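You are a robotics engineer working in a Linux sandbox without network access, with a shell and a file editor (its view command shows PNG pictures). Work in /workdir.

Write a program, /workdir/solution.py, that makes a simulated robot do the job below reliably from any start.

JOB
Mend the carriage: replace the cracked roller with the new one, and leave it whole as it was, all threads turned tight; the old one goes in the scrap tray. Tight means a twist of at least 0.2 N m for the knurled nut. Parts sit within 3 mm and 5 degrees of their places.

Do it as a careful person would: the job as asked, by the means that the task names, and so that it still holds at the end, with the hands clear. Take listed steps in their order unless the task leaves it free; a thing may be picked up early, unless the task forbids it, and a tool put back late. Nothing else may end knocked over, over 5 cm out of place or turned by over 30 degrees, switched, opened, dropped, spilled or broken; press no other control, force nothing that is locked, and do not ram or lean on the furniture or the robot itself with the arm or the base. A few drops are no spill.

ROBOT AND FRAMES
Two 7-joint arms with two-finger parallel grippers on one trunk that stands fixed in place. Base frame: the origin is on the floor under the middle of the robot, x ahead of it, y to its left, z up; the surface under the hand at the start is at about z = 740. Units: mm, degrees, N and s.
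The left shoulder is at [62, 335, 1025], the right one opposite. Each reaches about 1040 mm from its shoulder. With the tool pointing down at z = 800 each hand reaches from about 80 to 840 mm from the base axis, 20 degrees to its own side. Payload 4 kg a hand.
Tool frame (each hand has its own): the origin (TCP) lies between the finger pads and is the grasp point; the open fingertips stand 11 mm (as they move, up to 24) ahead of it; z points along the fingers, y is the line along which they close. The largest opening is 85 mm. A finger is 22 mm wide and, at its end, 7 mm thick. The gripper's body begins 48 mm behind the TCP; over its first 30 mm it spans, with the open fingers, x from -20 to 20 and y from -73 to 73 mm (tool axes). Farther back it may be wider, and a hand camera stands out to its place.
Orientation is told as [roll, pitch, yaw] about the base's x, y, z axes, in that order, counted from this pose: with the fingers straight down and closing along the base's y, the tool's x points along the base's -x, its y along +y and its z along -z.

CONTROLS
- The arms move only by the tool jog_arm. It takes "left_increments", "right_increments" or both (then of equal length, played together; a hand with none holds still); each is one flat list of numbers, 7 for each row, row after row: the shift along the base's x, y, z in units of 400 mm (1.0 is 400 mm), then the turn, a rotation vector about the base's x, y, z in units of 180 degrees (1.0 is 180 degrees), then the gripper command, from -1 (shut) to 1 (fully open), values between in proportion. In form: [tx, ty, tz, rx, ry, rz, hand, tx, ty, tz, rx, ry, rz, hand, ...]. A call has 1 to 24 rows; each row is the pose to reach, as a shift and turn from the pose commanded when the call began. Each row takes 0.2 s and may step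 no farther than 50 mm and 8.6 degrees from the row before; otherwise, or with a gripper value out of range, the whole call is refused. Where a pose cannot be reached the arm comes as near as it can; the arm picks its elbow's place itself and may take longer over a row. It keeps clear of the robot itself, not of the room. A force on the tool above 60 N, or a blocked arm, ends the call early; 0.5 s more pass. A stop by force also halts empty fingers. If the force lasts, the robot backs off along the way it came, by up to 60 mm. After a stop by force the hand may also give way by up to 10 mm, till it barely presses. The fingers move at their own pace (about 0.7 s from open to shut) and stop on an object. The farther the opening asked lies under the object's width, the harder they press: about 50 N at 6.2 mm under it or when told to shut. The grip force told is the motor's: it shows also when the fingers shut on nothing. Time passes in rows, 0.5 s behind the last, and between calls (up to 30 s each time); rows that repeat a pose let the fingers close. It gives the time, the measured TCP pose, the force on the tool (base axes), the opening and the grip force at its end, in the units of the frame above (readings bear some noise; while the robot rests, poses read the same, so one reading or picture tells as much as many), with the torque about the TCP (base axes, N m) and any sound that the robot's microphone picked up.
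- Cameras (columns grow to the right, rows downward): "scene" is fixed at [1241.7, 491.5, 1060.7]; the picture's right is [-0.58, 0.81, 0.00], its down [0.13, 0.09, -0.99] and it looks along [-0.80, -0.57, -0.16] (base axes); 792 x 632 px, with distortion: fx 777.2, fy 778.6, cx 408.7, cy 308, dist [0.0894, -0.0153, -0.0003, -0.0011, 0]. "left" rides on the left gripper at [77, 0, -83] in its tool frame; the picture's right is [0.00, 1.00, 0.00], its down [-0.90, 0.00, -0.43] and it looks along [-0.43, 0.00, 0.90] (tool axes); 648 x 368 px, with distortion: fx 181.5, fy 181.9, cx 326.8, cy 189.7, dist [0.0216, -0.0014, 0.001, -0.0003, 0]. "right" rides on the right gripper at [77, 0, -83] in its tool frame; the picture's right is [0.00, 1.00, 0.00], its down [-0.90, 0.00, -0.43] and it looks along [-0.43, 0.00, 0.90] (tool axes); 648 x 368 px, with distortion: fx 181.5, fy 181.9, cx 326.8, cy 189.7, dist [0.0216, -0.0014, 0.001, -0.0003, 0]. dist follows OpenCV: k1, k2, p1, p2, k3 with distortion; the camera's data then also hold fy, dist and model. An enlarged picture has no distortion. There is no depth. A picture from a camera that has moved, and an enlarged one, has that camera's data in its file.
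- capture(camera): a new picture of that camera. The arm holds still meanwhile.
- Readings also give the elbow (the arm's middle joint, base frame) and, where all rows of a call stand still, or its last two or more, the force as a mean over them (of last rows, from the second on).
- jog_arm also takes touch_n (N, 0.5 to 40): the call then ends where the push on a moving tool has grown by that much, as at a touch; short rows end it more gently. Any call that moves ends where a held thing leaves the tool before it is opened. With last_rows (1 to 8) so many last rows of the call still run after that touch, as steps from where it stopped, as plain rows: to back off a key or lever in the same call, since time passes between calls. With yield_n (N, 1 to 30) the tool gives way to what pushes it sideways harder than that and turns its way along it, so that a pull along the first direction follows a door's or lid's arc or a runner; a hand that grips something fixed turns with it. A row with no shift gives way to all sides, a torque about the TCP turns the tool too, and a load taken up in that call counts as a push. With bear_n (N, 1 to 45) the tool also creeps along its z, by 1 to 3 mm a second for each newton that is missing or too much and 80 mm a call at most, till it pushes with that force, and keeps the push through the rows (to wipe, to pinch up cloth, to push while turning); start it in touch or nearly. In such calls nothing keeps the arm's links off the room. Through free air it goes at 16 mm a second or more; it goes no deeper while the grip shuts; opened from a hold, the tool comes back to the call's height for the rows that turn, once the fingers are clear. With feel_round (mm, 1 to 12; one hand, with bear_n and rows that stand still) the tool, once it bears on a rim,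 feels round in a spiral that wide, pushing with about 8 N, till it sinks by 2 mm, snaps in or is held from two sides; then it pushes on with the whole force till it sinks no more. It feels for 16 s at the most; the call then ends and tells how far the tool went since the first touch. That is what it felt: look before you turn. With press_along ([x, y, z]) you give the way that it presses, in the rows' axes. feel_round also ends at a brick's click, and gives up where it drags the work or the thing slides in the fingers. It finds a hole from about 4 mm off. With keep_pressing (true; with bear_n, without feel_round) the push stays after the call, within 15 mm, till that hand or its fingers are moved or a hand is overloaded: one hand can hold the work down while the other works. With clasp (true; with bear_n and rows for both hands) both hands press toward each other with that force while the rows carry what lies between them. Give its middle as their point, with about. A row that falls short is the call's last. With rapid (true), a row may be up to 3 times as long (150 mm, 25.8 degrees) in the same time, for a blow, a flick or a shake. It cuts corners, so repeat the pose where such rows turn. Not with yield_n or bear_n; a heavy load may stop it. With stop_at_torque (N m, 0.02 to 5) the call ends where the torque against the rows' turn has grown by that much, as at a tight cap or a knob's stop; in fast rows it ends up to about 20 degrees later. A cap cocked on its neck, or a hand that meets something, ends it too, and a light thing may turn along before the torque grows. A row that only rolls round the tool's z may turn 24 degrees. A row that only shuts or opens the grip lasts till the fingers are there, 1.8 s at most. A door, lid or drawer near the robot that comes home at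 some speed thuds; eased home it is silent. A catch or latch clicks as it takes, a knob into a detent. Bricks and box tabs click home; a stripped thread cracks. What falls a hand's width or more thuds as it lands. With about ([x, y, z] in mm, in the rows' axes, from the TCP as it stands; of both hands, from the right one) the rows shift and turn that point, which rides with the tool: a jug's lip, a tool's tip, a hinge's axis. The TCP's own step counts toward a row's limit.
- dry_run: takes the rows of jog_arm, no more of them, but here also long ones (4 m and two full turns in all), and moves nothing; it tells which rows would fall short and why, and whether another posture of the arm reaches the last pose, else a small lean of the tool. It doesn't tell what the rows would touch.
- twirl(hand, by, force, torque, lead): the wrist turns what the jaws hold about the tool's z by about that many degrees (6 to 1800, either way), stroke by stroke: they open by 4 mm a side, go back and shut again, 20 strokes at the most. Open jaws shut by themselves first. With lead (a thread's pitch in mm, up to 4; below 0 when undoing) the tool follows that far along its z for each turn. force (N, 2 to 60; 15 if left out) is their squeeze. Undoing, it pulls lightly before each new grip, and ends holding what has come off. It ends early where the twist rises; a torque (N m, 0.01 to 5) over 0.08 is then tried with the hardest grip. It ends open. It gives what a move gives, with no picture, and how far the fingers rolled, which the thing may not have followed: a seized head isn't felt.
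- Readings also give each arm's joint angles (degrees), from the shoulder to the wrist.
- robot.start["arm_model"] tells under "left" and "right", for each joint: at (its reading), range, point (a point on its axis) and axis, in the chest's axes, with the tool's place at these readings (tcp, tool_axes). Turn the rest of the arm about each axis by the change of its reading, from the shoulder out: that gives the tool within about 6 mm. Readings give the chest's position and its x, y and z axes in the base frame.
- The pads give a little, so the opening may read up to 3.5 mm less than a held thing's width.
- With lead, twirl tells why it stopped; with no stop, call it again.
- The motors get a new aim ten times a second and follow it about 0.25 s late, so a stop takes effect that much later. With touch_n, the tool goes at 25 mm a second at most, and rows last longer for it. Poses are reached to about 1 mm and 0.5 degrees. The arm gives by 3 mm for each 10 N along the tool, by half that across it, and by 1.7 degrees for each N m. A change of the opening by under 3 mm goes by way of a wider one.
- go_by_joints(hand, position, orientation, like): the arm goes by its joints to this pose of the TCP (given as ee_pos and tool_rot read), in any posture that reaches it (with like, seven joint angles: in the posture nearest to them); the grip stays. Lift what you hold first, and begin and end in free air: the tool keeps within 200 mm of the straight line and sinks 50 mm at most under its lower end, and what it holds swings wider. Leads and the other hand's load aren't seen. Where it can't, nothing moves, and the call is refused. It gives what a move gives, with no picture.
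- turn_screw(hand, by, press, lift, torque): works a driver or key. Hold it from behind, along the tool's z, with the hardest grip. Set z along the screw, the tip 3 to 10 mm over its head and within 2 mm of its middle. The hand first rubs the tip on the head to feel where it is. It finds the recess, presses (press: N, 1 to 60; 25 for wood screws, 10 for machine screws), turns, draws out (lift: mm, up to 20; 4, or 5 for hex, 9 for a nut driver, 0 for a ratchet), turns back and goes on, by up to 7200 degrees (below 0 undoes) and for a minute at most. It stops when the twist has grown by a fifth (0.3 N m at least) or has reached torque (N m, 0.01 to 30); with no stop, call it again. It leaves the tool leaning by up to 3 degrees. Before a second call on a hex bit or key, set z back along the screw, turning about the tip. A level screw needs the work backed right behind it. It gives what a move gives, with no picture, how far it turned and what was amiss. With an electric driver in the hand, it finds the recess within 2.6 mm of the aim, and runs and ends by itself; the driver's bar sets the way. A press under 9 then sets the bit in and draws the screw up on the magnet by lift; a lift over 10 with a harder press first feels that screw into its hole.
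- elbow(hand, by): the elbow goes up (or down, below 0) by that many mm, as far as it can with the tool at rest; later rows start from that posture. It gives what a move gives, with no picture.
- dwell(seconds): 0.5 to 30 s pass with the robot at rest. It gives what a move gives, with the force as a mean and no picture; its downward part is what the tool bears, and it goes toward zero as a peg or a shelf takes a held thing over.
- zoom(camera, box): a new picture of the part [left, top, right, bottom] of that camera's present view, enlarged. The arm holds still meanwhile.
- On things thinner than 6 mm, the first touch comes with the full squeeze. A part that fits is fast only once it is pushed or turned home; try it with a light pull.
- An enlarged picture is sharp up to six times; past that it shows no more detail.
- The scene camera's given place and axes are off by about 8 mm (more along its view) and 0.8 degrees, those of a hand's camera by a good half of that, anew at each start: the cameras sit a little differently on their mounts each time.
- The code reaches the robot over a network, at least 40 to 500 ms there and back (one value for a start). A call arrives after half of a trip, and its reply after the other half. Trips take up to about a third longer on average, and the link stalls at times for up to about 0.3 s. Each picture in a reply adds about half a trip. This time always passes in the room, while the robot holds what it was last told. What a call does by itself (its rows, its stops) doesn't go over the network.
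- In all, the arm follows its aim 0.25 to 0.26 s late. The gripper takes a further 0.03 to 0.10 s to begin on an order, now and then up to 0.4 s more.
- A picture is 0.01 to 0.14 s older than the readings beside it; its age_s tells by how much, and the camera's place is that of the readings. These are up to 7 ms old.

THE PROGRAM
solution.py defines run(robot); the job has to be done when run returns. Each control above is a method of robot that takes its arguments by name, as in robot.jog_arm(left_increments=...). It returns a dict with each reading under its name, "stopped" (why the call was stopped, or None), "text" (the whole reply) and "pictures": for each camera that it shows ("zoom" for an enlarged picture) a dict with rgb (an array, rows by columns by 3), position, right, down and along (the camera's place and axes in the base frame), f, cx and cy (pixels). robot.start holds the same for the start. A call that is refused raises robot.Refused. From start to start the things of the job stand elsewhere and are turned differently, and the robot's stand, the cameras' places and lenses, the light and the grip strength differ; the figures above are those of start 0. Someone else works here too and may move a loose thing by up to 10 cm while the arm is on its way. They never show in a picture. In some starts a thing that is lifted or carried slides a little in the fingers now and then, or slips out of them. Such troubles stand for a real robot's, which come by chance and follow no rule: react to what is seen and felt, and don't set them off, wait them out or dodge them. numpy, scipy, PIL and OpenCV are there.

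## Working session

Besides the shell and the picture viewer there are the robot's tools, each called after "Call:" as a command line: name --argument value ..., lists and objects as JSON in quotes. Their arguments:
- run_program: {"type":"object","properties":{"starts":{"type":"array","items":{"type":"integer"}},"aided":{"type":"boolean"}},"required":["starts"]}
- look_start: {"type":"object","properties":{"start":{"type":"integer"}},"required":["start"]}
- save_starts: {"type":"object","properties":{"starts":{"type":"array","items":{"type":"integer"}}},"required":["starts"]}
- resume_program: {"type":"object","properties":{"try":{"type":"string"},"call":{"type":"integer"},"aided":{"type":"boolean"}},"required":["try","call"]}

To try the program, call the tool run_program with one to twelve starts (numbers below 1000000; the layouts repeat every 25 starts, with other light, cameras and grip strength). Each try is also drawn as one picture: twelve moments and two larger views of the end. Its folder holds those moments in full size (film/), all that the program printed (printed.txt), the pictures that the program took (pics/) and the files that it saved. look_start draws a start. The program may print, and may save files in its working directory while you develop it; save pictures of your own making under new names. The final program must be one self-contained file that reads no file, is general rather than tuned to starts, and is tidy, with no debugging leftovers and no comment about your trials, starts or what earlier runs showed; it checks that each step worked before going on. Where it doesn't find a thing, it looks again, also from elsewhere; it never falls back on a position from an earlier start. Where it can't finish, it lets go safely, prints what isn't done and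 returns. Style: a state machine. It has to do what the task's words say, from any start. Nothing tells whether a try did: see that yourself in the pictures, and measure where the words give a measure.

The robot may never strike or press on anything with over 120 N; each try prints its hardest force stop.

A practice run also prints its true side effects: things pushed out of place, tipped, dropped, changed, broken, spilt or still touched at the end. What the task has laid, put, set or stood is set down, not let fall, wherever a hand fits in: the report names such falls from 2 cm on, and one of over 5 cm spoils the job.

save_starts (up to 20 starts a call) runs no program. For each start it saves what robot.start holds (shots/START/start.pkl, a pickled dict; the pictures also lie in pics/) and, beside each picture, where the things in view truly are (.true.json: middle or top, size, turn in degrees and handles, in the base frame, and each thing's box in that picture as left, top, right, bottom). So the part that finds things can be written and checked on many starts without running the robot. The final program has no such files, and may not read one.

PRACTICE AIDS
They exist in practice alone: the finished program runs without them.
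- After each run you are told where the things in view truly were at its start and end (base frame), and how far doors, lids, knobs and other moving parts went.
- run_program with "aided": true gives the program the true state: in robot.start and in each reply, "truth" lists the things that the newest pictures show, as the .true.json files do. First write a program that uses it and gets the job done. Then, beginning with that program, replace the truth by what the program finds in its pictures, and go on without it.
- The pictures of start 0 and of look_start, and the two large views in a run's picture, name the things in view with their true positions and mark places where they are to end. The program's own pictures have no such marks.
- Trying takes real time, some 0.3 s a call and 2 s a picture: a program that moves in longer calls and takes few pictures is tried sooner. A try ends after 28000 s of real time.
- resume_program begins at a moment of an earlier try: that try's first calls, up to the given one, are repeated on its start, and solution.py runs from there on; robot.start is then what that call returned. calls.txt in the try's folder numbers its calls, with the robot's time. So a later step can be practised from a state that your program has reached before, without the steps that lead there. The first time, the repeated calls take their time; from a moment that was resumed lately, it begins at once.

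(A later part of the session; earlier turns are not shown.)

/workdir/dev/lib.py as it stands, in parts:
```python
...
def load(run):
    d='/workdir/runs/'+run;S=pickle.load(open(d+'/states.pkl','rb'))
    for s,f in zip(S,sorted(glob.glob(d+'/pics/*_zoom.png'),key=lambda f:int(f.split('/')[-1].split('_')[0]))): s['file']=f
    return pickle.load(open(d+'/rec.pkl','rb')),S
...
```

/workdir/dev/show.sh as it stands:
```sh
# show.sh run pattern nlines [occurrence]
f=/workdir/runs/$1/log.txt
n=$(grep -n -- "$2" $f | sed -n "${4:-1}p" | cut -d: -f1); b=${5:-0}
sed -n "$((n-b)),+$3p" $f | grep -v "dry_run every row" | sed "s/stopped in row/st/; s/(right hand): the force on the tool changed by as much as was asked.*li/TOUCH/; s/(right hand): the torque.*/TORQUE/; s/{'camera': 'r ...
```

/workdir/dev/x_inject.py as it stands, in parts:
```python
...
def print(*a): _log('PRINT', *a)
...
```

Call:
run_program --starts '[0,1,2,3,4,5,6,7,8,9,10,11]' --aided true

```text
start 0: the program ran to its end; ended at 1794 s after 838 calls; force stops 0; side effects: none; picture: runs/013_start0/film.png
truly, at the start (base frame, mm): roller middle [822.0, -137.0, 747.0], turned -26.0 degrees; brass collar middle [668.0, -80.0, 789.0], turned -180.0 degrees; roller middle [572.0, -80.0, 775.0], turned -180.0 degrees; brass collar middle [572.0, -80.0, 789.0], turned -180.0 degrees; roller middle [668.0, -134.0, 775.0], turned -180.0 degrees; brass collar middle [668.0, -134.0, 789.0], turned -180.0 degrees; roller middle [572.0, -134.0, 775.0], turned -180.0 degrees; brass collar middle [572.0, -134.0, 789.0], turned -180.0 degrees; carriage cover middle [620.0, -107.0, 804.0], turned -180.0 degrees; belt clamp middle [620.0, -107.0, 817.0], turned -180.0 degrees; knurled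 nut middle [647.0, -107.0, 830.0], turned -180.0 degrees; thread cap middle [647.0, -107.0, 852.0], turned -180.0 degrees; knurled nut middle [593.0, -107.0, 830.0], turned -180.0 degrees; thread cap middle [593.0, -107.0, 852.0], turned -180.0 degrees; cracked roller middle [668.0, -80.0, 775.0], turned -180.0 degrees; scrap tray top [432.0, 37.0, 744.0], turned -86.0 degrees
truly, at the end (base frame, mm): roller middle [668.0, -79.0, 775.0], turned -92.0 degrees; brass collar middle [668.0, -80.0, 789.0], turned -178.0 degrees; roller middle [572.0, -80.0, 775.0], turned -180.0 degrees; brass collar middle [572.0, -80.0, 789.0], turned -180.0 degrees; roller middle [668.0, -134.0, 775.0], turned -180.0 degrees; brass collar middle [668.0, -134.0, 789.0], turned -180.0 degrees; roller middle [572.0, -134.0, 775.0], turned -180.0 degrees; brass collar middle [572.0, -134.0, 789.0], turned -180.0 degrees; carriage cover middle [620.0, -107.0, 804.0], turned 180.0 degrees; belt clamp middle [620.0, -107.0, 817.0], turned 180.0 degrees; knurled nut middle [647.0, -107.0, 830.0], turned 41.0 degrees; thread cap middle [647.0, -107.0, 852.0], turned -89.0 degrees; knurled nut middle [593.0, -107.0, 830.0], turned -163.0 degrees; thread cap middle [593.0, -107.0, 852.0], turned 168.0 degrees; cracked roller middle [424.0, 75.0, 751.0], turned -120.0 degrees; scrap tray top [424.0, 75.0, 744.0], turned -69.0 degrees

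start 1: the program ran to its end; ended at 1250 s after 678 calls; force stops 0; side effects: none; picture: runs/013_start1/film.png
truly, at the start (base frame, mm): roller middle [846.0, -64.0, 747.0], turned 114.0 degrees; brass collar middle [718.0, -80.0, 789.0], turned -180.0 degrees; roller middle [622.0, -80.0, 775.0], turned -180.0 degrees; brass collar middle [622.0, -80.0, 789.0], turned -180.0 degrees; roller middle [718.0, -134.0, 775.0], turned -180.0 degrees; brass collar middle [718.0, -134.0, 789.0], turned -180.0 degrees; roller middle [622.0, -134.0, 775.0], turned -180.0 degrees; brass collar middle [622.0, -134.0, 789.0], turned -180.0 degrees; carriage cover middle [670.0, -107.0, 804.0], turned -180.0 degrees; belt clamp middle [670.0, -107.0, 817.0], turned -180.0 degrees; knurled nut middle [697.0, -107.0, 830.0], turned -180.0 degrees; thread cap middle [697.0, -107.0, 852.0], turned -180.0 degrees; knurled nut middle [643.0, -107.0, 830.0], turned -180.0 degrees; thread cap middle [643.0, -107.0, 852.0], turned -180.0 degrees; cracked roller middle [718.0, -80.0, 775.0], turned -180.0 degrees; scrap tray top [480.0, 4.0, 744.0], turned 164.0 degrees
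truly, at the end (base frame, mm): roller middle [718.0, -80.0, 775.0], turned -116.0 degrees; brass collar middle [718.0, -80.0, 789.0], turned 170.0 degrees; roller middle [622.0, -80.0, 775.0], turned 180.0 degrees; brass collar middle [622.0, -80.0, 789.0], turned 180.0 degrees; roller middle [718.0, -134.0, 775.0], turned -180.0 degrees; brass collar middle [718.0, -134.0, 789.0], turned -180.0 degrees; roller middle [622.0, -134.0, 775.0], turned -180.0 degrees; brass collar middle [622.0, -134.0, 789.0], turned -180.0 degrees; carriage cover middle [623.0, 8.0, 758.0], turned 180.0 degrees; belt clamp middle [651.0, 13.0, 745.0], turned 174.0 degrees; knurled nut middle [555.0, -178.0, 748.0], turned 61.0 degrees; thread cap middle [614.0, 54.0, 748.0], turned -180.0 degrees; knurled nut middle [470.0, -94.0, 748.0], turned 62.0 degrees; thread cap middle [503.0, -146.0, 748.0], turned 178.0 degrees; cracked roller middle [480.0, 4.0, 751.0], turned -174.0 degrees; scrap tray top [481.0, 4.0, 744.0], turned 164.0 degrees
lost belt clamp

start 2: the program ran to its end; ended at 1356 s after 714 calls; force stops 0; side effects: none; picture: runs/013_start2/film.png
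truly, at the start (base frame, mm): roller middle [759.0, 66.0, 747.0], turned -43.0 degrees; brass collar middle [668.0, -30.0, 789.0], turned 180.0 degrees; roller middle [572.0, -30.0, 775.0], turned -180.0 degrees; brass collar middle [572.0, -30.0, 789.0], turned 180.0 degrees; roller middle [668.0, -84.0, 775.0], turned -180.0 degrees; brass collar middle [668.0, -84.0, 789.0], turned 180.0 degrees; roller middle [572.0, -84.0, 775.0], turned -180.0 degrees; brass collar middle [572.0, -84.0, 789.0], turned 180.0 degrees; carriage cover middle [620.0, -57.0, 804.0], turned -180.0 degrees; belt clamp middle [620.0, -57.0, 817.0], turned -180.0 degrees; knurled nut middle [647.0, -57.0, 830.0], turned -180.0 degrees; thread cap middle [647.0, -57.0, 852.0], turned -180.0 degrees; knurled nut middle [593.0, -57.0, 830.0], turned 180.0 degrees; thread cap middle [593.0, -57.0, 852.0], turned -180.0 degrees; cracked roller middle [668.0, -30.0, 775.0], turned -180.0 degrees; scrap tray top [441.0, 35.0, 744.0], turned -177.0 degrees
truly, at the end (base frame, mm): roller middle [668.0, -30.0, 775.0], turned -44.0 degrees; brass collar middle [668.0, -30.0, 789.0], turned 96.0 degrees; roller middle [572.0, -30.0, 775.0], turned -180.0 degrees; brass collar middle [572.0, -30.0, 789.0], turned 180.0 degrees; roller middle [668.0, -84.0, 775.0], turned -180.0 degrees; brass collar middle [668.0, -84.0, 789.0], turned 180.0 degrees; roller middle [572.0, -84.0, 775.0], turned -180.0 degrees; brass collar middle [572.0, -84.0, 789.0], turned 180.0 degrees; carriage cover middle [621.0, -57.0, 804.0], turned 180.0 degrees; belt clamp middle [619.0, -57.0, 817.0], turned 180.0 degrees; knurled nut middle [647.0, -57.0, 830.0], turned 42.0 degrees; thread cap middle [647.0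, -57.0, 852.0], turned 176.0 degrees; knurled nut middle [593.0, -57.0, 830.0], turned 98.0 degrees; thread cap middle [593.0, -57.0, 852.0], turned -171.0 degrees; cracked roller middle [441.0, 34.0, 751.0], turned -157.0 degrees; scrap tray top [441.0, 35.0, 744.0], turned -177.0 degrees

start 3: the program ran to its end; ended at 1335 s after 683 calls; force stops 0; side effects: none; picture: runs/013_start3/film.png
truly, at the start (base frame, mm): roller middle [600.0, 83.0, 747.0], turned 38.0 degrees; brass collar middle [718.0, -80.0, 789.0], turned -180.0 degrees; roller middle [622.0, -80.0, 775.0], turned -180.0 degrees; brass collar middle [622.0, -80.0, 789.0], turned -180.0 degrees; roller middle [718.0, -134.0, 775.0], turned -180.0 degrees; brass collar middle [718.0, -134.0, 789.0], turned -180.0 degrees; roller middle [622.0, -134.0, 775.0], turned -180.0 degrees; brass collar middle [622.0, -134.0, 789.0], turned -180.0 degrees; carriage cover middle [670.0, -107.0, 804.0], turned -180.0 degrees; belt clamp middle [670.0, -107.0, 817.0], turned -180.0 degrees; knurled nut middle [697.0, -107.0, 830.0], turned -180.0 degrees; thread cap middle [697.0, -107.0, 852.0], turned -180.0 degrees; knurled nut middle [643.0, -107.0, 830.0], turned -180.0 degrees; thread cap middle [643.0, -107.0, 852.0], turned -180.0 degrees; cracked roller middle [718.0, -80.0, 775.0], turned -180.0 degrees; scrap tray top [386.0, 11.0, 744.0], turned -155.0 degrees
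truly, at the end (base frame, mm): roller middle [600.0, 83.0, 747.0], turned 38.0 degrees; brass collar middle [718.0, -80.0, 789.0], turned -180.0 degrees; roller middle [622.0, -80.0, 775.0], turned -180.0 degrees; brass collar middle [622.0, -80.0, 789.0], turned -180.0 degrees; roller middle [718.0, -134.0, 775.0], turned -180.0 degrees; brass collar middle [718.0, -134.0, 789.0], turned -180.0 degrees; roller middle [622.0, -134.0, 775.0], turned -125.0 degrees; brass collar middle [622.0, -133.0, 789.0], turned -126.0 degrees; carriage cover middle [625.0, -171.0, 774.0], turned 153.0 degrees; belt clamp middle [533.0, -170.0, 745.0], turned 173.0 degrees; knurled nut middle [636.0, 22.0, 748.0], turned 65.0 degrees; thread cap middle [517.0, -34.0, 748.0], turned -83.0 degrees; knurled nut middle [555.0, 20.0, 748.0], turned 60.0 degrees; thread cap middle [500.0, -114.0, 748.0], turned -159.0 degrees; cracked roller middle [718.0, -80.0, 775.0], turned -180.0 degrees; scrap tray top [386.0, 11.0, 744.0], turned -155.0 degrees
lost cover

start 4: the program ran to its end; ended at 1862 s after 859 calls; force stops 0; side effects: none; picture: runs/013_start4/film.png
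truly, at the start (base frame, mm): roller middle [697.0, -228.0, 747.0], turned -79.0 degrees; brass collar middle [668.0, -80.0, 789.0], turned -180.0 degrees; roller middle [572.0, -80.0, 775.0], turned -180.0 degrees; brass collar middle [572.0, -80.0, 789.0], turned -180.0 degrees; roller middle [668.0, -134.0, 775.0], turned -180.0 degrees; brass collar middle [668.0, -134.0, 789.0], turned -180.0 degrees; roller middle [572.0, -134.0, 775.0], turned -180.0 degrees; brass collar middle [572.0, -134.0, 789.0], turned -180.0 degrees; carriage cover middle [620.0, -107.0, 804.0], turned -180.0 degrees; belt clamp middle [620.0, -107.0, 817.0], turned -180.0 degrees; knurled nut middle [647.0, -107.0, 830.0], turned -180.0 degrees; thread cap middle [647.0, -107.0, 852.0], turned -180.0 degrees; knurled nut middle [593.0, -107.0, 830.0], turned -180.0 degrees; thread cap middle [593.0, -107.0, 852.0], turned -180.0 degrees; cracked roller middle [668.0, -80.0, 775.0], turned -180.0 degrees; scrap tray top [447.0, -190.0, 744.0], turned -154.0 degrees
truly, at the end (base frame, mm): roller middle [668.0, -79.0, 775.0], turned -109.0 degrees; brass collar middle [668.0, -80.0, 789.0], turned 149.0 degrees; roller middle [572.0, -80.0, 775.0], turned -180.0 degrees; brass collar middle [572.0, -80.0, 789.0], turned -180.0 degrees; roller middle [668.0, -134.0, 775.0], turned -180.0 degrees; brass collar middle [668.0, -134.0, 789.0], turned -180.0 degrees; roller middle [572.0, -134.0, 775.0], turned -180.0 degrees; brass collar middle [572.0, -134.0, 789.0], turned -180.0 degrees; carriage cover middle [620.0, -107.0, 804.0], turned 180.0 degrees; belt clamp middle [620.0, -107.0, 817.0], turned 180.0 degrees; knurled nut middle [647.0, -107.0, 830.0], turned 42.0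 degrees; thread cap middle [647.0, -107.0, 852.0], turned 76.0 degrees; knurled nut middle [593.0, -107.0, 830.0], turned 25.0 degrees; thread cap middle [593.0, -107.0, 852.0], turned 173.0 degrees; cracked roller middle [448.0, -187.0, 751.0], turned -115.0 degrees; scrap tray top [446.0, -190.0, 744.0], turned -154.0 degrees

start 5: the program ran to its end; ended at 1906 s after 1003 calls; force stops 0; side effects: none; picture: runs/013_start5/film.png
truly, at the start (base frame, mm): roller middle [620.0, 89.0, 747.0], turned -63.0 degrees; brass collar middle [668.0, -30.0, 789.0], turned 180.0 degrees; roller middle [572.0, -30.0, 775.0], turned -180.0 degrees; brass collar middle [572.0, -30.0, 789.0], turned 180.0 degrees; roller middle [668.0, -84.0, 775.0], turned -180.0 degrees; roller middle [572.0, -84.0, 775.0], turned -180.0 degrees; brass collar middle [572.0, -84.0, 789.0], turned 180.0 degrees; carriage cover middle [620.0, -57.0, 804.0], turned -180.0 degrees; belt clamp middle [620.0, -57.0, 817.0], turned -180.0 degrees; knurled nut middle [647.0, -57.0, 830.0], turned -180.0 degrees; thread cap middle [647.0, -57.0, 852.0], turned -180.0 degrees; knurled nut middle [593.0, -57.0, 830.0], turned 180.0 degrees; thread cap middle [593.0, -57.0, 852.0], turned -180.0 degrees; cracked roller middle [668.0, -30.0, 775.0], turned -180.0 degrees; scrap tray top [406.0, -47.0, 744.0], turned 166.0 degrees; leaflet middle [557.0, -294.0, 873.0], turned 166.0 degrees
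truly, at the end (base frame, mm): roller middle [668.0, -30.0, 775.0], turned -63.0 degrees; brass collar middle [668.0, -30.0, 789.0], turned -70.0 degrees; roller middle [572.0, -30.0, 775.0], turned -180.0 degrees; brass collar middle [572.0, -30.0, 789.0], turned 180.0 degrees; roller middle [668.0, -84.0, 775.0], turned -180.0 degrees; brass collar middle [668.0, -84.0, 789.0], turned 180.0 degrees; roller middle [572.0, -84.0, 775.0], turned -180.0 degrees; brass collar middle [572.0, -84.0, 789.0], turned 180.0 degrees; carriage cover middle [510.0, 62.0, 764.0], turned -180.0 degrees; belt clamp middle [625.0, -132.0, 745.0], turned -176.0 degrees; knurled nut middle [559.0, 27.0, 748.0], turned 62.0 degrees; thread cap middle [546.0, 96.0, 748.0], turned -180.0 degrees; knurled nut middle [717.0, -170.0, 748.0], turned 60.0 degrees; thread cap middle [483.0, 41.0, 748.0], turned 178.0 degrees; cracked roller middle [406.0, -45.0, 751.0], turned 97.0 degrees; scrap tray top [405.0, -47.0, 744.0], turned 167.0 degrees
lost thread cap

start 6: the program ran to its end; ended at 1960 s after 924 calls; force stops 0; side effects: none; picture: runs/013_start6/film.png
truly, at the start (base frame, mm): roller middle [787.0, -1.0, 747.0], turned -80.0 degrees; brass collar middle [718.0, -130.0, 789.0], turned 180.0 degrees; roller middle [622.0, -130.0, 775.0], turned -180.0 degrees; brass collar middle [622.0, -130.0, 789.0], turned 180.0 degrees; roller middle [718.0, -184.0, 775.0], turned -180.0 degrees; brass collar middle [718.0, -184.0, 789.0], turned 180.0 degrees; roller middle [622.0, -184.0, 775.0], turned -180.0 degrees; brass collar middle [622.0, -184.0, 789.0], turned 180.0 degrees; carriage cover middle [670.0, -157.0, 804.0], turned -180.0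 degrees; belt clamp middle [670.0, -157.0, 817.0], turned -180.0 degrees; knurled nut middle [697.0, -157.0, 830.0], turned -180.0 degrees; thread cap middle [697.0, -157.0, 852.0], turned -180.0 degrees; knurled nut middle [643.0, -157.0, 830.0], turned 180.0 degrees; thread cap middle [643.0, -157.0, 852.0], turned -180.0 degrees; cracked roller middle [718.0, -130.0, 775.0], turned -180.0 degrees; scrap tray top [376.0, -158.0, 744.0], turned 170.0 degrees
truly, at the end (base frame, mm): roller middle [718.0, -130.0, 775.0], turned 99.0 degrees; brass collar middle [718.0, -130.0, 789.0], turned -76.0 degrees; roller middle [622.0, -130.0, 775.0], turned -180.0 degrees; brass collar middle [622.0, -130.0, 789.0], turned 180.0 degrees; roller middle [718.0, -184.0, 775.0], turned -180.0 degrees; brass collar middle [718.0, -184.0, 789.0], turned 180.0 degrees; roller middle [622.0, -184.0, 775.0], turned -180.0 degrees; brass collar middle [622.0, -184.0, 789.0], turned 180.0 degrees; carriage cover middle [671.0, -157.0, 804.0], turned -180.0 degrees; belt clamp middle [671.0, -157.0, 817.0], turned 180.0 degrees; knurled nut middle [697.0, -157.0, 830.0], turned 43.0 degrees; thread cap middle [697.0, -157.0, 852.0], turned 172.0 degrees; knurled nut middle [643.0, -157.0, 830.0], turned 109.0 degrees; thread cap middle [643.0, -157.0, 852.0], turned 177.0 degrees; cracked roller middle [816.0, -273.0, 757.0], turned 110.0 degrees; scrap tray top [376.0, -158.0, 744.0], turned 170.0 degrees
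lost cracked roller

start 7: the program ran to its end; ended at 1761 s after 999 calls; force stops 0; side effects: none; picture: runs/013_start7/film.png
truly, at the start (base frame, mm): roller middle [486.0, 18.0, 747.0], turned 72.0 degrees; brass collar middle [668.0, -130.0, 789.0], turned -180.0 degrees; roller middle [572.0, -130.0, 775.0], turned -180.0 degrees; brass collar middle [572.0, -130.0, 789.0], turned -180.0 degrees; roller middle [668.0, -184.0, 775.0], turned -180.0 degrees; brass collar middle [668.0, -184.0, 789.0], turned -180.0 degrees; roller middle [572.0, -184.0, 775.0], turned -180.0 degrees; brass collar middle [572.0, -184.0, 789.0], turned -180.0 degrees; carriage cover middle [620.0, -157.0, 804.0], turned -180.0 degrees; belt clamp middle [620.0, -157.0, 817.0], turned -180.0 degrees; knurled nut middle [647.0, -157.0, 830.0], turned -180.0 degrees; thread cap middle [647.0, -157.0, 852.0], turned -180.0 degrees; knurled nut middle [593.0, -157.0, 830.0], turned -180.0 degrees; thread cap middle [593.0, -157.0, 852.0], turned -180.0 degrees; cracked roller middle [668.0, -130.0, 775.0], turned -180.0 degrees; scrap tray top [306.0, -176.0, 744.0], turned 145.0 degrees
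truly, at the end (base frame, mm): roller middle [668.0, -130.0, 775.0], turned -35.0 degrees; brass collar middle [668.0, -130.0, 789.0], turned 87.0 degrees; roller middle [572.0, -130.0, 775.0], turned -180.0 degrees; brass collar middle [572.0, -130.0, 789.0], turned -180.0 degrees; roller middle [668.0, -184.0, 775.0], turned -180.0 degrees; brass collar middle [668.0, -184.0, 789.0], turned -180.0 degrees; roller middle [572.0, -184.0, 775.0], turned -180.0 degrees; brass collar middle [572.0, -184.0, 789.0], turned -180.0 degrees; carriage cover middle [620.0, -157.0, 804.0], turned 180.0 degrees; belt clamp middle [620.0, -157.0, 817.0], turned 180.0 degrees; knurled nut middle [647.0, -157.0, 830.0], turned 45.0 degrees; thread cap middle [647.0, -157.0, 852.0], turned 160.0 degrees; knurled nut middle [593.0, -157.0, 830.0], turned 27.0 degrees; thread cap middle [593.0, -157.0, 852.0], turned 128.0 degrees; cracked roller middle [307.0, -176.0, 751.0], turned -175.0 degrees; scrap tray top [306.0, -176.0, 744.0], turned 145.0 degrees

start 8: the program ran to its end; ended at 2267 s after 1139 calls; force stops 0; side effects: none; picture: runs/013_start8/film.png
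truly, at the start (base frame, mm): roller middle [656.0, -126.0, 747.0], turned 43.0 degrees; brass collar middle [668.0, -30.0, 789.0], turned 180.0 degrees; roller middle [572.0, -30.0, 775.0], turned -180.0 degrees; brass collar middle [572.0, -30.0, 789.0], turned 180.0 degrees; roller middle [668.0, -84.0, 775.0], turned -180.0 degrees; brass collar middle [668.0, -84.0, 789.0], turned 180.0 degrees; roller middle [572.0, -84.0, 775.0], turned -180.0 degrees; brass collar middle [572.0, -84.0, 789.0], turned 180.0 degrees; carriage cover middle [620.0, -57.0, 804.0], turned -180.0 degrees; belt clamp middle [620.0, -57.0, 817.0], turned -180.0 degrees; knurled nut middle [647.0, -57.0, 830.0], turned -180.0 degrees; thread cap middle [647.0, -57.0, 852.0], turned -180.0 degrees; knurled nut middle [593.0, -57.0, 830.0], turned 180.0 degrees; thread cap middle [593.0, -57.0, 852.0], turned -180.0 degrees; cracked roller middle [668.0, -30.0, 775.0], turned -180.0 degrees; scrap tray top [277.0, -108.0, 744.0], turned -178.0 degrees
truly, at the end (base frame, mm): roller middle [370.0, -132.0, 757.0], turned 176.0 degrees; brass collar middle [701.0, -133.0, 747.0], turned 174.0 degrees; roller middle [572.0, -30.0, 775.0], turned -180.0 degrees; brass collar middle [572.0, -30.0, 789.0], turned 180.0 degrees; roller middle [668.0, -84.0, 775.0], turned 180.0 degrees; brass collar middle [668.0, -84.0, 789.0], turned 180.0 degrees; roller middle [572.0, -84.0, 775.0], turned -180.0 degrees; brass collar middle [572.0, -84.0, 789.0], turned 180.0 degrees; carriage cover middle [620.0, -57.0, 804.0], turned 180.0 degrees; belt clamp middle [621.0, -57.0, 817.0], turned 180.0 degrees; knurled nut middle [647.0, -57.0, 830.0], turned 51.0 degrees; thread cap middle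 [647.0, -57.0, 852.0], turned 168.0 degrees; knurled nut middle [550.0, -22.0, 748.0], turned 97.0 degrees; thread cap middle [593.0, -57.0, 852.0], turned -178.0 degrees; cracked roller middle [276.0, -107.0, 751.0], turned -159.0 degrees; scrap tray top [277.0, -108.0, 744.0], turned -179.0 degrees
lost new roller
lost knurled nut

start 9: the program ran to its end; ended at 1448 s after 791 calls; force stops 0; side effects: none; picture: runs/013_start9/film.png
truly, at the start (base frame, mm): roller middle [906.0, 62.0, 747.0], turned 30.0 degrees; brass collar middle [718.0, -80.0, 789.0], turned -180.0 degrees; roller middle [622.0, -80.0, 775.0], turned -180.0 degrees; brass collar middle [622.0, -80.0, 789.0], turned -180.0 degrees; roller middle [718.0, -134.0, 775.0], turned -180.0 degrees; brass collar middle [718.0, -134.0, 789.0], turned -180.0 degrees; roller middle [622.0, -134.0, 775.0], turned -180.0 degrees; brass collar middle [622.0, -134.0, 789.0], turned -180.0 degrees; carriage cover middle [670.0, -107.0, 804.0], turned -180.0 degrees; belt clamp middle [670.0, -107.0, 817.0], turned -180.0 degrees; knurled nut middle [697.0, -107.0, 830.0], turned -180.0 degrees; thread cap middle [697.0, -107.0, 852.0], turned -180.0 degrees; knurled nut middle [643.0, -107.0, 830.0], turned -180.0 degrees; thread cap middle [643.0, -107.0, 852.0], turned -180.0 degrees; cracked roller middle [718.0, -80.0, 775.0], turned -180.0 degrees; scrap tray top [421.0, -155.0, 744.0], turned 172.0 degrees
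truly, at the end (base frame, mm): roller middle [718.0, -79.0, 775.0], turned -102.0 degrees; roller middle [622.0, -80.0, 775.0], turned -180.0 degrees; brass collar middle [622.0, -80.0, 789.0], turned -180.0 degrees; roller middle [718.0, -134.0, 775.0], turned -180.0 degrees; brass collar middle [718.0, -134.0, 789.0], turned -180.0 degrees; roller middle [622.0, -134.0, 775.0], turned -180.0 degrees; carriage cover middle [670.0, -107.0, 804.0], turned 180.0 degrees; belt clamp middle [701.0, -186.0, 745.0], turned 173.0 degrees; knurled nut middle [638.0, -272.0, 748.0], turned 63.0 degrees; thread cap middle [537.0, 1.0, 748.0], turned -179.0 degrees; knurled nut middle [624.0, -26.0, 748.0], turned 61.0 degrees; thread cap middle [578.0, -250.0, 748.0], turned -151.0 degrees; cracked roller middle [421.0, -154.0, 751.0], turned -152.0 degrees; scrap tray top [422.0, -154.0, 744.0], turned 172.0 degrees; leaflet middle [643.0, -428.0, 873.0], turned -180.0 degrees; scrap tray middle [422.0, -154.0, 755.0], turned 172.0 degrees
lost brass collar
lost belt clamp

start 10: the program ran to its end; ended at 1733 s after 931 calls; force stops 0; side effects: roller worn on the floor; roller worn was dropped, not set down; picture: runs/013_start10/film.png
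truly, at the start (base frame, mm): roller middle [552.0, -173.0, 747.0], turned -80.0 degrees; brass collar middle [668.0, -80.0, 789.0], turned -180.0 degrees; roller middle [572.0, -80.0, 775.0], turned -180.0 degrees; brass collar middle [572.0, -80.0, 789.0], turned -180.0 degrees; roller middle [668.0, -134.0, 775.0], turned -180.0 degrees; brass collar middle [668.0, -134.0, 789.0], turned -180.0 degrees; roller middle [572.0, -134.0, 775.0], turned -180.0 degrees; brass collar middle [572.0, -134.0, 789.0], turned -180.0 degrees; carriage cover middle [620.0, -107.0, 804.0], turned -180.0 degrees; belt clamp middle [620.0, -107.0, 817.0], turned -180.0 degrees; knurled nut middle [647.0, -107.0, 830.0], turned -180.0 degrees; thread cap middle [647.0, -107.0, 852.0], turned -180.0 degrees; knurled nut middle [593.0, -107.0, 830.0], turned -180.0 degrees; thread cap middle [593.0, -107.0, 852.0], turned -180.0 degrees; cracked roller middle [668.0, -80.0, 775.0], turned -180.0 degrees; scrap tray top [427.0, -150.0, 744.0], turned -158.0 degrees
truly, at the end (base frame, mm): roller middle [668.0, -79.0, 775.0], turned 60.0 degrees; brass collar middle [668.0, -80.0, 789.0], turned 144.0 degrees; roller middle [572.0, -80.0, 775.0], turned -179.0 degrees; brass collar middle [572.0, -80.0, 789.0], turned -179.0 degrees; roller middle [668.0, -134.0, 775.0], turned -180.0 degrees; brass collar middle [668.0, -134.0, 789.0], turned -180.0 degrees; roller middle [572.0, -134.0, 775.0], turned -180.0 degrees; brass collar middle [572.0, -134.0, 789.0], turned -180.0 degrees; carriage cover middle [621.0, -107.0, 804.0], turned 180.0 degrees; belt clamp middle [620.0, -107.0, 817.0], turned 179.0 degrees; knurled nut middle [647.0, -107.0, 830.0], turned -24.0 degrees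; thread cap middle [647.0, -107.0, 852.0], turned 47.0 degrees; knurled nut middle [593.0, -107.0, 830.0], turned 4.0 degrees; thread cap middle [593.0, -107.0, 852.0], turned -177.0 degrees; cracked roller middle [2369.0, -496.0, 7.0], turned 10.0 degrees; scrap tray top [427.0, -150.0, 744.0], turned -158.0 degrees
lost cracked roller

start 11: the program ran to its end; ended at 2154 s after 1210 calls; force stops 0; side effects: none; picture: runs/013_start11/film.png
truly, at the start (base frame, mm): roller middle [845.0, -100.0, 747.0], turned 158.0 degrees; brass collar middle [668.0, -80.0, 789.0], turned -180.0 degrees; roller middle [572.0, -80.0, 775.0], turned -180.0 degrees; brass collar middle [572.0, -80.0, 789.0], turned -180.0 degrees; roller middle [668.0, -134.0, 775.0], turned -180.0 degrees; brass collar middle [668.0, -134.0, 789.0], turned -180.0 degrees; roller middle [572.0, -134.0, 775.0], turned -180.0 degrees; brass collar middle [572.0, -134.0, 789.0], turned -180.0 degrees; carriage cover middle [620.0, -107.0, 804.0], turned -180.0 degrees; belt clamp middle [620.0, -107.0, 817.0], turned -180.0 degrees; knurled nut middle [647.0, -107.0, 830.0], turned -180.0 degrees; thread cap middle [647.0, -107.0, 852.0], turned -180.0 degrees; knurled nut middle [593.0, -107.0, 830.0], turned -180.0 degrees; thread cap middle [593.0, -107.0, 852.0], turned -180.0 degrees; cracked roller middle [668.0, -80.0, 775.0], turned -180.0 degrees; scrap tray top [405.0, -11.0, 744.0], turned -159.0 degrees
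truly, at the end (base frame, mm): roller middle [668.0, -79.0, 775.0], turned 103.0 degrees; brass collar middle [610.0, -58.0, 747.0], turned 172.0 degrees; roller middle [572.0, -80.0, 775.0], turned -180.0 degrees; brass collar middle [572.0, -80.0, 789.0], turned -180.0 degrees; roller middle [668.0, -134.0, 775.0], turned -180.0 degrees; brass collar middle [668.0, -134.0, 789.0], turned -180.0 degrees; roller middle [572.0, -134.0, 775.0], turned -180.0 degrees; brass collar middle [572.0, -134.0, 789.0], turned -180.0 degrees; carriage cover middle [494.0, 167.0, 748.0], turned -180.0 degrees; belt clamp middle [632.0, 28.0, 745.0], turned -180.0 degrees; knurled nut middle [449.0, -104.0, 748.0], turned 86.0 degrees; thread cap middle [684.0, -146.0, 748.0], turned -168.0 degrees; knurled nut middle [571.0, 93.0, 753.0], turned -150.0 degrees; thread cap middle [534.0, 39.0, 748.0], turned 176.0 degrees; cracked roller middle [405.0, -10.0, 751.0], turned -120.0 degrees; scrap tray top [405.0, -11.0, 744.0], turned -159.0 degrees
lost thread cap
lost knurled nut
```

```bash
cd /workdir
cat > dev/drops.py <<'EOF'
import sys,glob,re
for d in sorted(glob.glob(f'/workdir/runs/{sys.argv[1]}_*'),key=lambda d:int(d.split('start')[-1])):
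    out=[];print('==',d.split('/')[-1])
    for n,l in enumerate(open(d+'/log.txt'),1):
        l=re.sub(r'\.\d*','',re.sub(r' +',' ',l.strip())).replace('[ ','[').replace(' ]',']')
        if l.startswith('DROP'): out.append([f'L{n} '+re.sub('(thread|knurled|belt|brass) ','',l[5:]),False,{}])
        elif not out:
            if l.startswith('PRINT'): print('  ',l[:90])
        elif l.startswith('LAND'): out[-1][0]+=' -> '+(l[l.index('['):] if '[' in l else 'unseen')
        elif l.startswith('SAVED'): out[-1][0]+=' OK '+l.split('took')[1];out[-1][1]=True
        elif l.startswith('LOST'): out[-1][0]+=' '+l
        elif l.startswith('PRINT') and 'injected' not in l and 'Not done' not in l and 'mended' not in l: k=l[6:75];out[-1][2][k]=out[-1][2].get(k,0)+1
        elif l.startswith('Traceback'): out[-1][0]+=' CRASH'
    easy=0
    for t,ok,p in out:
        if ok and not p and 'tilt 0' in t: easy+=1;continue
        print(' ',t,p or '')
    print('  easy',easy)
EOF
python3 dev/drops.py 013
```

```text
== 013_start0
  L288 clamp TABLE from [6 18 132] -> [-0 -0 77] tilt 0 OK  101 {'lift: stopped in row 6 (right hand): the held thing left the tool; th': 1, 'scrap: the scrap tray is not where it was': 1}
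  easy 4
== 013_start1
  L165 nut TABLE from [-27 0 132] OK  84 {'lift: stopped in row 8 (right hand): the held thing left the tool; th': 1}
  L546 cover SEAT from [-30 50 130] -> [-46 114 18] tilt 0 LOST belt clamp {'inventory: the belt clamp is not in view': 4, 'lost belt clamp': 1}
  easy 0
== 013_start2
  L97 cap TABLE from [28 1 127] OK  62 
  L726 nut SEAT from [-92 -67 131] -> [-98 -69 8] tilt 0 OK  252 {'grasp: the knurled nut is not where it was': 1}
  easy 2
== 013_start3
  L98 cap TABLE from [-93 48 115] -> [-102 53 8] tilt 91 OK  161 {'lift: stopped in row 6 (right hand): the held thing left the tool; th': 1}
  L468 cover TABLE from [-55 -4 130] -> [-44 -64 34] tilt 59 LOST cover {'inventory: the cover is not in view': 4, 'lost cover': 1}
  easy 0
== 013_start4
  L99 cap TABLE from [-132 103 42] -> [-73 64 8] tilt 91 OK  174 
  L274 nut TABLE from [-25 0 132] OK  125 
  easy 3
== 013_start5
  L76 cap TABLE from [-27 0 132] OK  64 
  L589 cover SEAT from [-102 104 39] -> [-110 119 24] tilt 0 LOST thread cap {'inventory: the thread cap is not in view': 4, 'lost thread cap': 1, 'inventory: the knurled nut is not in view': 3, 'inventory: stopped in row 9 (right hand): the arm was blocked (upper ': 1, 'search: stopped in row 2 (right hand): the arm was blocked (upper arm': 1, 'search: stopped in row 2 (right hand): the arm was blocked; the comma': 1, 'search: stopped in row 3 (right hand): the arm was blocked; the comma': 1, 'inventory: stopped in row 10 (right hand): the arm was blocked; the c': 1}
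  easy 3
== 013_start6
  L466 cracked roller TRAY from [47 25 100] -> [145 -116 17] tilt 90 LOST cracked roller {'grasp: the hand cannot get at the cracked roller': 4, 'lost cracked roller': 1, 'grasp: the brass collar is not where it was': 1, 'grasp: the belt clamp is not where it was': 1}
  L990 nut SEAT from [-53 77 78] -> [-47 80 8] tilt 0 OK  210 {'check_seat: the cap has not snapped on': 1}
  easy 4
== 013_start7
  L483 collar SEAT from [46 27 83] -> [-26 156 10] tilt 90 OK  196 
  L1069 cap SEAT from [27 -0 133] OK  39 
  L1126 cap SEAT from [-92 -57 126] -> [-263 -167 8] tilt 91 OK  232 {'lift: the thread cap has left the fingers': 1}
  easy 5
== 013_start8
  L253 clamp TABLE from [-0 0 127] OK  68 
  L343 collar TABLE from [83 -75 42] -> [81 -76 7] tilt 0 OK  50 {'grasp: stopped in row 3 (right hand): the arm was blocked (upper arm ': 2, 'grasp: stopped in row 4 (right hand): the arm was blocked (upper arm ': 1, 'grasp: stopped in row 5 (right hand): the arm was blocked; the comman': 1, 'grasp: stopped in row 5 (right hand): the arm was blocked (upper arm ': 1, 'grasp: stopped in row 3 (right hand): the arm was blocked; the comman': 1}
  L490 new roller SEAT from [41 -27 133] -> [-249 -75 17] tilt 90 LOST new roller {'inventory: the new roller is not in view': 4, 'lost new roller': 1, 'grasp: the hand cannot get at the cover': 1}
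  L1213 nut SEAT from [-104 48 61] -> [-69 34 8] tilt 180 LOST knurled nut {'grasp: the hand cannot get at the knurled nut': 4, 'lost knurled nut': 1}
  L1420 cap SEAT from [-27 0 133] OK  43 
  easy 2
== 013_start9
  L73 cap TABLE from [-88 -135 42] -> [-1 -138 8] tilt 91 OK  100 
  L336 nut TABLE from [28 -0 129] OK  82 
  L457 collar TABLE from [47 26 126] -> [-22 -16 36] tilt 90 LOST brass collar {'grasp: the hand cannot get at the brass collar': 4, 'lost brass collar': 1}
  L749 cover SEAT from [-74 185 39] -> [-75 185 8] tilt 0 OK  98 {'lift: the belt clamp has left the fingers': 1, 'recover: stopped in row 2 (right hand): the held thing left the tool;': 1}
  L887 clamp SEAT from [30 -80 133] -> [31 -78 5] tilt 0 LOST belt clamp {'grasp: the hand cannot get at the belt clamp': 4, 'lost belt clamp': 1}
  easy 1
== 013_start10
  L267 nut TABLE from [27 -0 132] OK  92 
  L440 collar TABLE from [48 27 126] OK  66 
  L511 cracked roller TRAY from [-39 1 134] -> [1748 -389 -733] tilt 180 LOST cracked roller {'inventory: the cracked roller is not in view': 4, 'lost cracked roller': 1}
  L687 new roller SEAT from [-24 -31 134] -> [279 -110 7] tilt 0 OK  203 {'grasp: stopped in row 2 (right hand): the arm was blocked (upper arm ': 1, 'grasp: stopped in row 4 (right hand): the arm was blocked (upper arm ': 2, 'grasp: stopped in row 3 (right hand): the arm was blocked (upper arm ': 3}
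  L1209 cap SEAT from [-27 0 129] OK  40 
  easy 3
== 013_start11
  L164 cap TABLE from [-28 -6 133] -> [63 -39 8] tilt 91 LOST thread cap {'grasp: the hand cannot get at the thread cap': 4, 'lost thread cap': 1}
  L387 nut TABLE from [-92 -11 133] -> [-107 -11 10] tilt 170 LOST knurled nut {'grasp: a pose was out of reach': 2, 'park: the knurled nut found no footing': 1, 'lost knurled nut': 1}
  L622 nut TABLE from [3 80 97] -> [28 90 8] tilt 180 OK  314 {'park: stopped in row 8 (right hand): the held thing left the tool; th': 1}
  L908 collar TABLE from [-16 54 93] -> [-10 48 7] tilt 0 OK  44 {'lift: the cracked roller has left the fingers': 1, 'grasp: the new roller is not where it was': 1, 'grasp: the hand cannot get at the brass collar': 13}
  easy 1
```

```bash
cd /workdir && python3 - <<'EOF'
import pickle,numpy as np
np.set_printoptions(suppress=True,precision=0,linewidth=200)
for s in (5,8,10):
    R=pickle.load(open(f'runs/013_start{s}/rec.pkl','rb'));n=0
    for i,(name,k,r) in enumerate(R):
        if 'blocked' in (r.get('stopped') or ''):
            if n==0:
                for j in range(i-9,i):
                    q=R[j][2]
                    if 'right_ee_pos' in q: print('   ',j,np.array(q['right_ee_pos']),np.array(q['right_tool_rot']),np.array(q['right_joint angles']),np.array(q['right_elbow']))
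                print(r['stopped'])
            n+=1;print(s,i,np.array(r['right_ee_pos']),np.array(r['right_tool_rot']),np.array(r['right_joint angles']),np.array(r['right_elbow']),np.array(r['right_wrist_force']))
print(R[0][2]['arm_model']['right']['range'])
EOF
for s in 0 1 3 7; do sh dev/show.sh 013_start$s "PRINT lift" 8 1 8 | cut -c1-170; echo; done
```

```text
    807 [617. -52. 915.] [  0.  -0. 150.] [ 16.  52. -27.  54.  22.  78. -68.] [ 377. -247. 1289.]
    810 [594.  28. 915.] [   0.   -0. -120.] [ 20.  58. -44.  47.  37.  85.  10.] [ 396. -217. 1247.]
    813 [512.   7. 915.] [ -0.  -0. -30.] [ 10.  55. -63.  71.  48.  81.  82.] [ 399. -282. 1268.]
stopped in row 9 (right hand): the arm was blocked (upper arm on something outside); the commanded pose is now the measured one
5 816 [ 332. -174.  915.] [  0.  -0. -29.] [-26.  35. -81. 120.  41.  61.  75.] [ 264. -445. 1373.] [ 0. -1. -0.]
5 820 [ 328. -170.  927.] [ -0.  -0. -28.] [-27.  34. -83. 119.  39.  63.  76.] [ 260. -441. 1375.] [ 0.  1. -0.]
5 824 [ 325. -166.  938.] [  0.   0. -27.] [-27.  31. -82. 118.  35.  63.  81.] [ 247. -436. 1388.] [ 1. -1. -0.]
5 828 [ 320. -165.  982.] [  1.  -0. -26.] [-33.  26. -88. 113.  28.  67.  88.] [ 204. -435. 1404.] [0. 0. 0.]
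5 999 [ 293. -218.  916.] [  0.  -1. -30.] [-40.  23. -83. 128.  30.  52.  89.] [ 173. -439. 1416.] [ 1. -0.  0.]
5 1003 [ 291. -213.  933.] [  0.  -1. -29.] [-43.  19. -85. 127.  25.  54.  94.] [ 148. -429. 1422.] [ 0.  0. -1.]
    303 [ 276. -107.  810.] [   0.    0. -108.] [ 14.  33. -42. 129.  42.  33. -18.] [ 279. -284. 1382.]
    304 [ 276. -107.  769.] [   0.    0. -108.] [ 22.  37. -33. 131.  51.  25. -25.] [ 296. -244. 1361.]
    305 [ 277. -107.  769.] [   0.    0. -108.] [ 22.  37. -33. 131.  51.  25. -25.] [ 296. -244. 1361.]
    306 [ 277. -107.  814.] [   0.    0. -108.] [ 14.  32. -43. 129.  41.  33. -16.] [ 275. -286. 1385.]
    309 [ 542. -124.  904.] [   2.   24. -116.] [-22.  40. -56. 102.  31.  35.  21.] [ 308. -438. 1348.]
stopped in row 3 (right hand): the arm was blocked (upper arm on something outside); the commanded pose is now the measured one
8 310 [ 566. -118.  912.] [   4.   26. -114.] [-20.  40. -52. 101.  27.  32.  26.] [ 304. -430. 1352.] [ 0. -0.  1.]
8 315 [ 605. -114.  919.] [   4.   30. -115.] [-19.  42. -49.  95.  20.  31.  34.] [ 317. -428. 1347.] [0. 0. 0.]
8 320 [ 638. -115.  922.] [   4.   33. -116.] [-19.  44. -46.  91.  13.  31.  42.] [ 329. -431. 1330.] [1. 0. 1.]
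8 325 [ 652. -120.  905.] [   2.   34. -118.] [-18.  46. -43.  90.   8.  30.  47.] [ 340. -431. 1321.] [-0.  0. -0.]
8 337 [ 652. -125.  779.] [   1.   34. -118.] [-16.  59. -39.  93.  11.  16.  50.] [ 399. -439. 1249.] [-1. -3.  2.]
8 342 [ 653. -124.  849.] [   1.   34. -118.] [-18.  52. -42.  91.   9.  24.  48.] [ 369. -435. 1290.] [-0. -0.  0.]
    592 [ 558. -260.  915.] [  0.   0. 150.] [-21.  44. -53.  85.  36.  69. -67.] [ 326. -440. 1333.]
    595 [ 536. -177.  914.] [   0.    0. -120.] [-18.  53. -72.  86.  51.  78.   2.] [ 373. -445. 1282.]
    598 [ 454. -192.  920.] [  0.  -1. -29.] [-26.  59. -93. 102.  60.  86.  75.] [ 379. -498. 1246.]
stopped in row 2 (right hand): the arm was blocked (upper arm on something outside); the commanded pose is now the measured one
10 601 [ 462. -182.  921.] [  0.  -1. -30.] [-24.  59. -92. 100.  61.  87.  74.] [ 384. -486. 1244.] [ 0. -0.  0.]
10 606 [ 491. -189.  913.] [  0.  -1. -35.] [-24.  60. -89.  96.  62.  86.  74.] [ 387. -484. 1240.] [ 1. -0. -0.]
10 611 [ 497. -203.  910.] [  0.  -1. -37.] [-25.  60. -88.  96.  62.  86.  74.] [ 383. -493. 1239.] [ 0. -0.  1.]
10 616 [ 498. -204.  907.] [ -0.  -0. -37.] [-25.  60. -87.  95.  61.  85.  75.] [ 383. -493. 1239.] [0. 1. 1.]
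10 621 [ 497. -202.  905.] [  0.  -0. -36.] [-25.  57. -82.  96.  57.  80.  78.] [ 371. -486. 1260.] [0. 0. 0.]
10 626 [ 502. -213.  903.] [ -0.  -0. -37.] [-25.  53. -76.  95.  53.  76.  82.] [ 358. -481. 1282.] [ 0. -0.  0.]
[[-175.0, 175.0], [-126.0, 126.0], [-175.0, 175.0], [2.0, 145.0], [-175.0, 175.0], [-117.0, 117.0], [-175.0, 175.0]]
 #301 {'touch_n': 10} t 663.9 [667.3 -78.7 827.2] [0.1 -0.2 -120. ] F [0. -0.5 0.3] w 32.5 0.0 
 #302 t 665.1 [668.3 -79.8 827.4] [0.1 -0.2 -120. ] F [0.4 0.4 -0.1] w 32.5 0.1 
 #303 {'touch_n': 6} t 666.9 [668.4 -80.8 809. ] [0.1 -0.2 -120. ] F [0.3 0.7 -0.5] w 32.5 0.1 
 #304 t 668.8 [668. -80.3 809.1] [0.1 -0.2 -120. ] F [-0.3 -0.2 1. ] w 20.0 50.2 
 #305 zoom 56
 FIT brass collar [668.4 -80. 789.1] yaw 0.1 lean 0.2 moved [0. 0.1 -0. ] q 0.81 col 0.80 err [0.4 0. 0.1] 180.0 0
STATE lift brass collar HAND TABLE
 #306 {'touch_n': 25} t 672.4 [669.1 -79.3 834.5] [0.1 -0.2 -119.9] F [0.7 0.5 0.9] w 12.3 0.1 HELD [-0.7 -1.2 25.4] tilt 0 ['st 6 (right hand): the held thing left the t
PRINT lift: st 6 (right hand): the held thing left the tool; the commanded pose is now the measured one

 #281 {'touch_n': 10} t 603.6 [717.5 -79. 811.5] [0. 0.1 -130. ] F [0.6 0.5 0. ] w 45.8 0.0 
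 #282 t 604.7 [718. -80. 811.6] [0. 0.1 -130.1] F [0. -0.7 -0.4] w 45.8 0.0 
 #283 {'touch_n': 6} t 606.4 [717.2 -81.1 793.8] [0. 0.1 -130.1] F [0.3 0.5 -0.6] w 45.8 0.1 
 #284 t 608.1 [717.1 -80.9 794. ] [0. 0.1 -130.1] F [-1. 0.6 -0.5] w 33.5 38.0 
 #285 zoom 41
 FIT cracked roller [717.7 -79.8 775. ] yaw -0.1 lean 0.2 moved [0.5 0.4 -0. ] q 0.74 col 0.77 err [-0.3 0.2 -0. ] -180.0 0
STATE lift cracked roller HAND TRAY
 #286 {'touch_n': 25} t 611.7 [716.9 -79.8 833.3] [0. 0.1 -130.1] F [-0.4 0. 0.3] w 26.6 0.1 HELD [-1.2 1. 39.3] tilt 0 ['st 8 (right hand): the held thing left the tool;
PRINT lift: st 8 (right hand): the held thing left the tool; the commanded pose is now the measured one

 #257 t 564.9 [696.7 -107.1 857.4] [-0.1 -0.1 59.9] F [-0.5 -2.2 -0.6] w 25.6 38.6 
 #258 t 570.5 [696.7 -107.1 857.8] [0.2 0. 0.3] F [-0.6 0.6 -0.5] w 25.6 39.0 
 #259 t 571.4 [696.9 -107.4 858. ] [0.2 0. 0.1] F [-0.9 -0.3 -0.2] w 25.6 38.9 
 #260 zoom 47
 FIT knurled nut [697.3 -106.8 838.3] yaw -11.1 lean 0.1 moved [1.1 0.3 0. ] q 0.93 col 0.76 err [0.3 0.2 0.3] 60.0 0
 #261 {'touch_n': 7} t 573.4 [697. -107.3 864.2] [0.2 -0.1 0.2] F [1. -0.3 -1. ] w 25.6 38.8 HELD [1.1 0.2 0.2] tilt 0 
STATE lift knurled nut HAND TABLE
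 #262 {'touch_n': 25} t 575.7 [697.2 -106.4 893.2] [0.2 0. 0.2] F [-0.2 -0.3 0.3] w 18.9 0.0 HELD [1.3 -0.8 35.2] tilt 0 ['st 6 (right hand): the held thing left the tool
PRINT lift: st 6 (right hand): the held thing left the tool; the commanded pose is now the measured one

 FIT thread cap [483.7 -256.3 748. ] yaw -80.5 lean 0.0 moved [0.6 -0.2 0. ] q 1.00 col 0.98 err [0.7 -0.3 -0. ] 128.0 0
 #971 {'touch_n': 10} t 1716.2 [483.3 -256.6 787.7] [0. 0.1 -30.1] F [0. -0.4 -0.9] w 27.9 0.1 
 #972 {'touch_n': 6} t 1718.0 [484.6 -255.8 767.6] [0. 0.1 -30. ] F [-1.2 -0.1 -0.8] w 27.9 0.1 
 #973 t 1719.7 [484.6 -255.7 767.5] [0.1 0.1 -30. ] F [-0.1 0.2 -0.7] w 16.0 24.1 
 #974 zoom 194
 FIT thread cap [484.4 -255.3 748. ] yaw -80.6 lean 0.1 moved [-0. 0.4 0. ] q 0.88 col 0.97 err [0.4 -0.3 0. ] 128.0 0
STATE lift thread cap HAND SEAT
 #975 {'touch_n': 25} t 1721.0 [485. -257.1 781.9] [0.1 0. -30. ] F [0.1 0.6 -1.1] w 16.0 0.1 HELD [0.8 0.4 0.4] tilt 0 
PRINT lift: the thread cap has left the fingers
```

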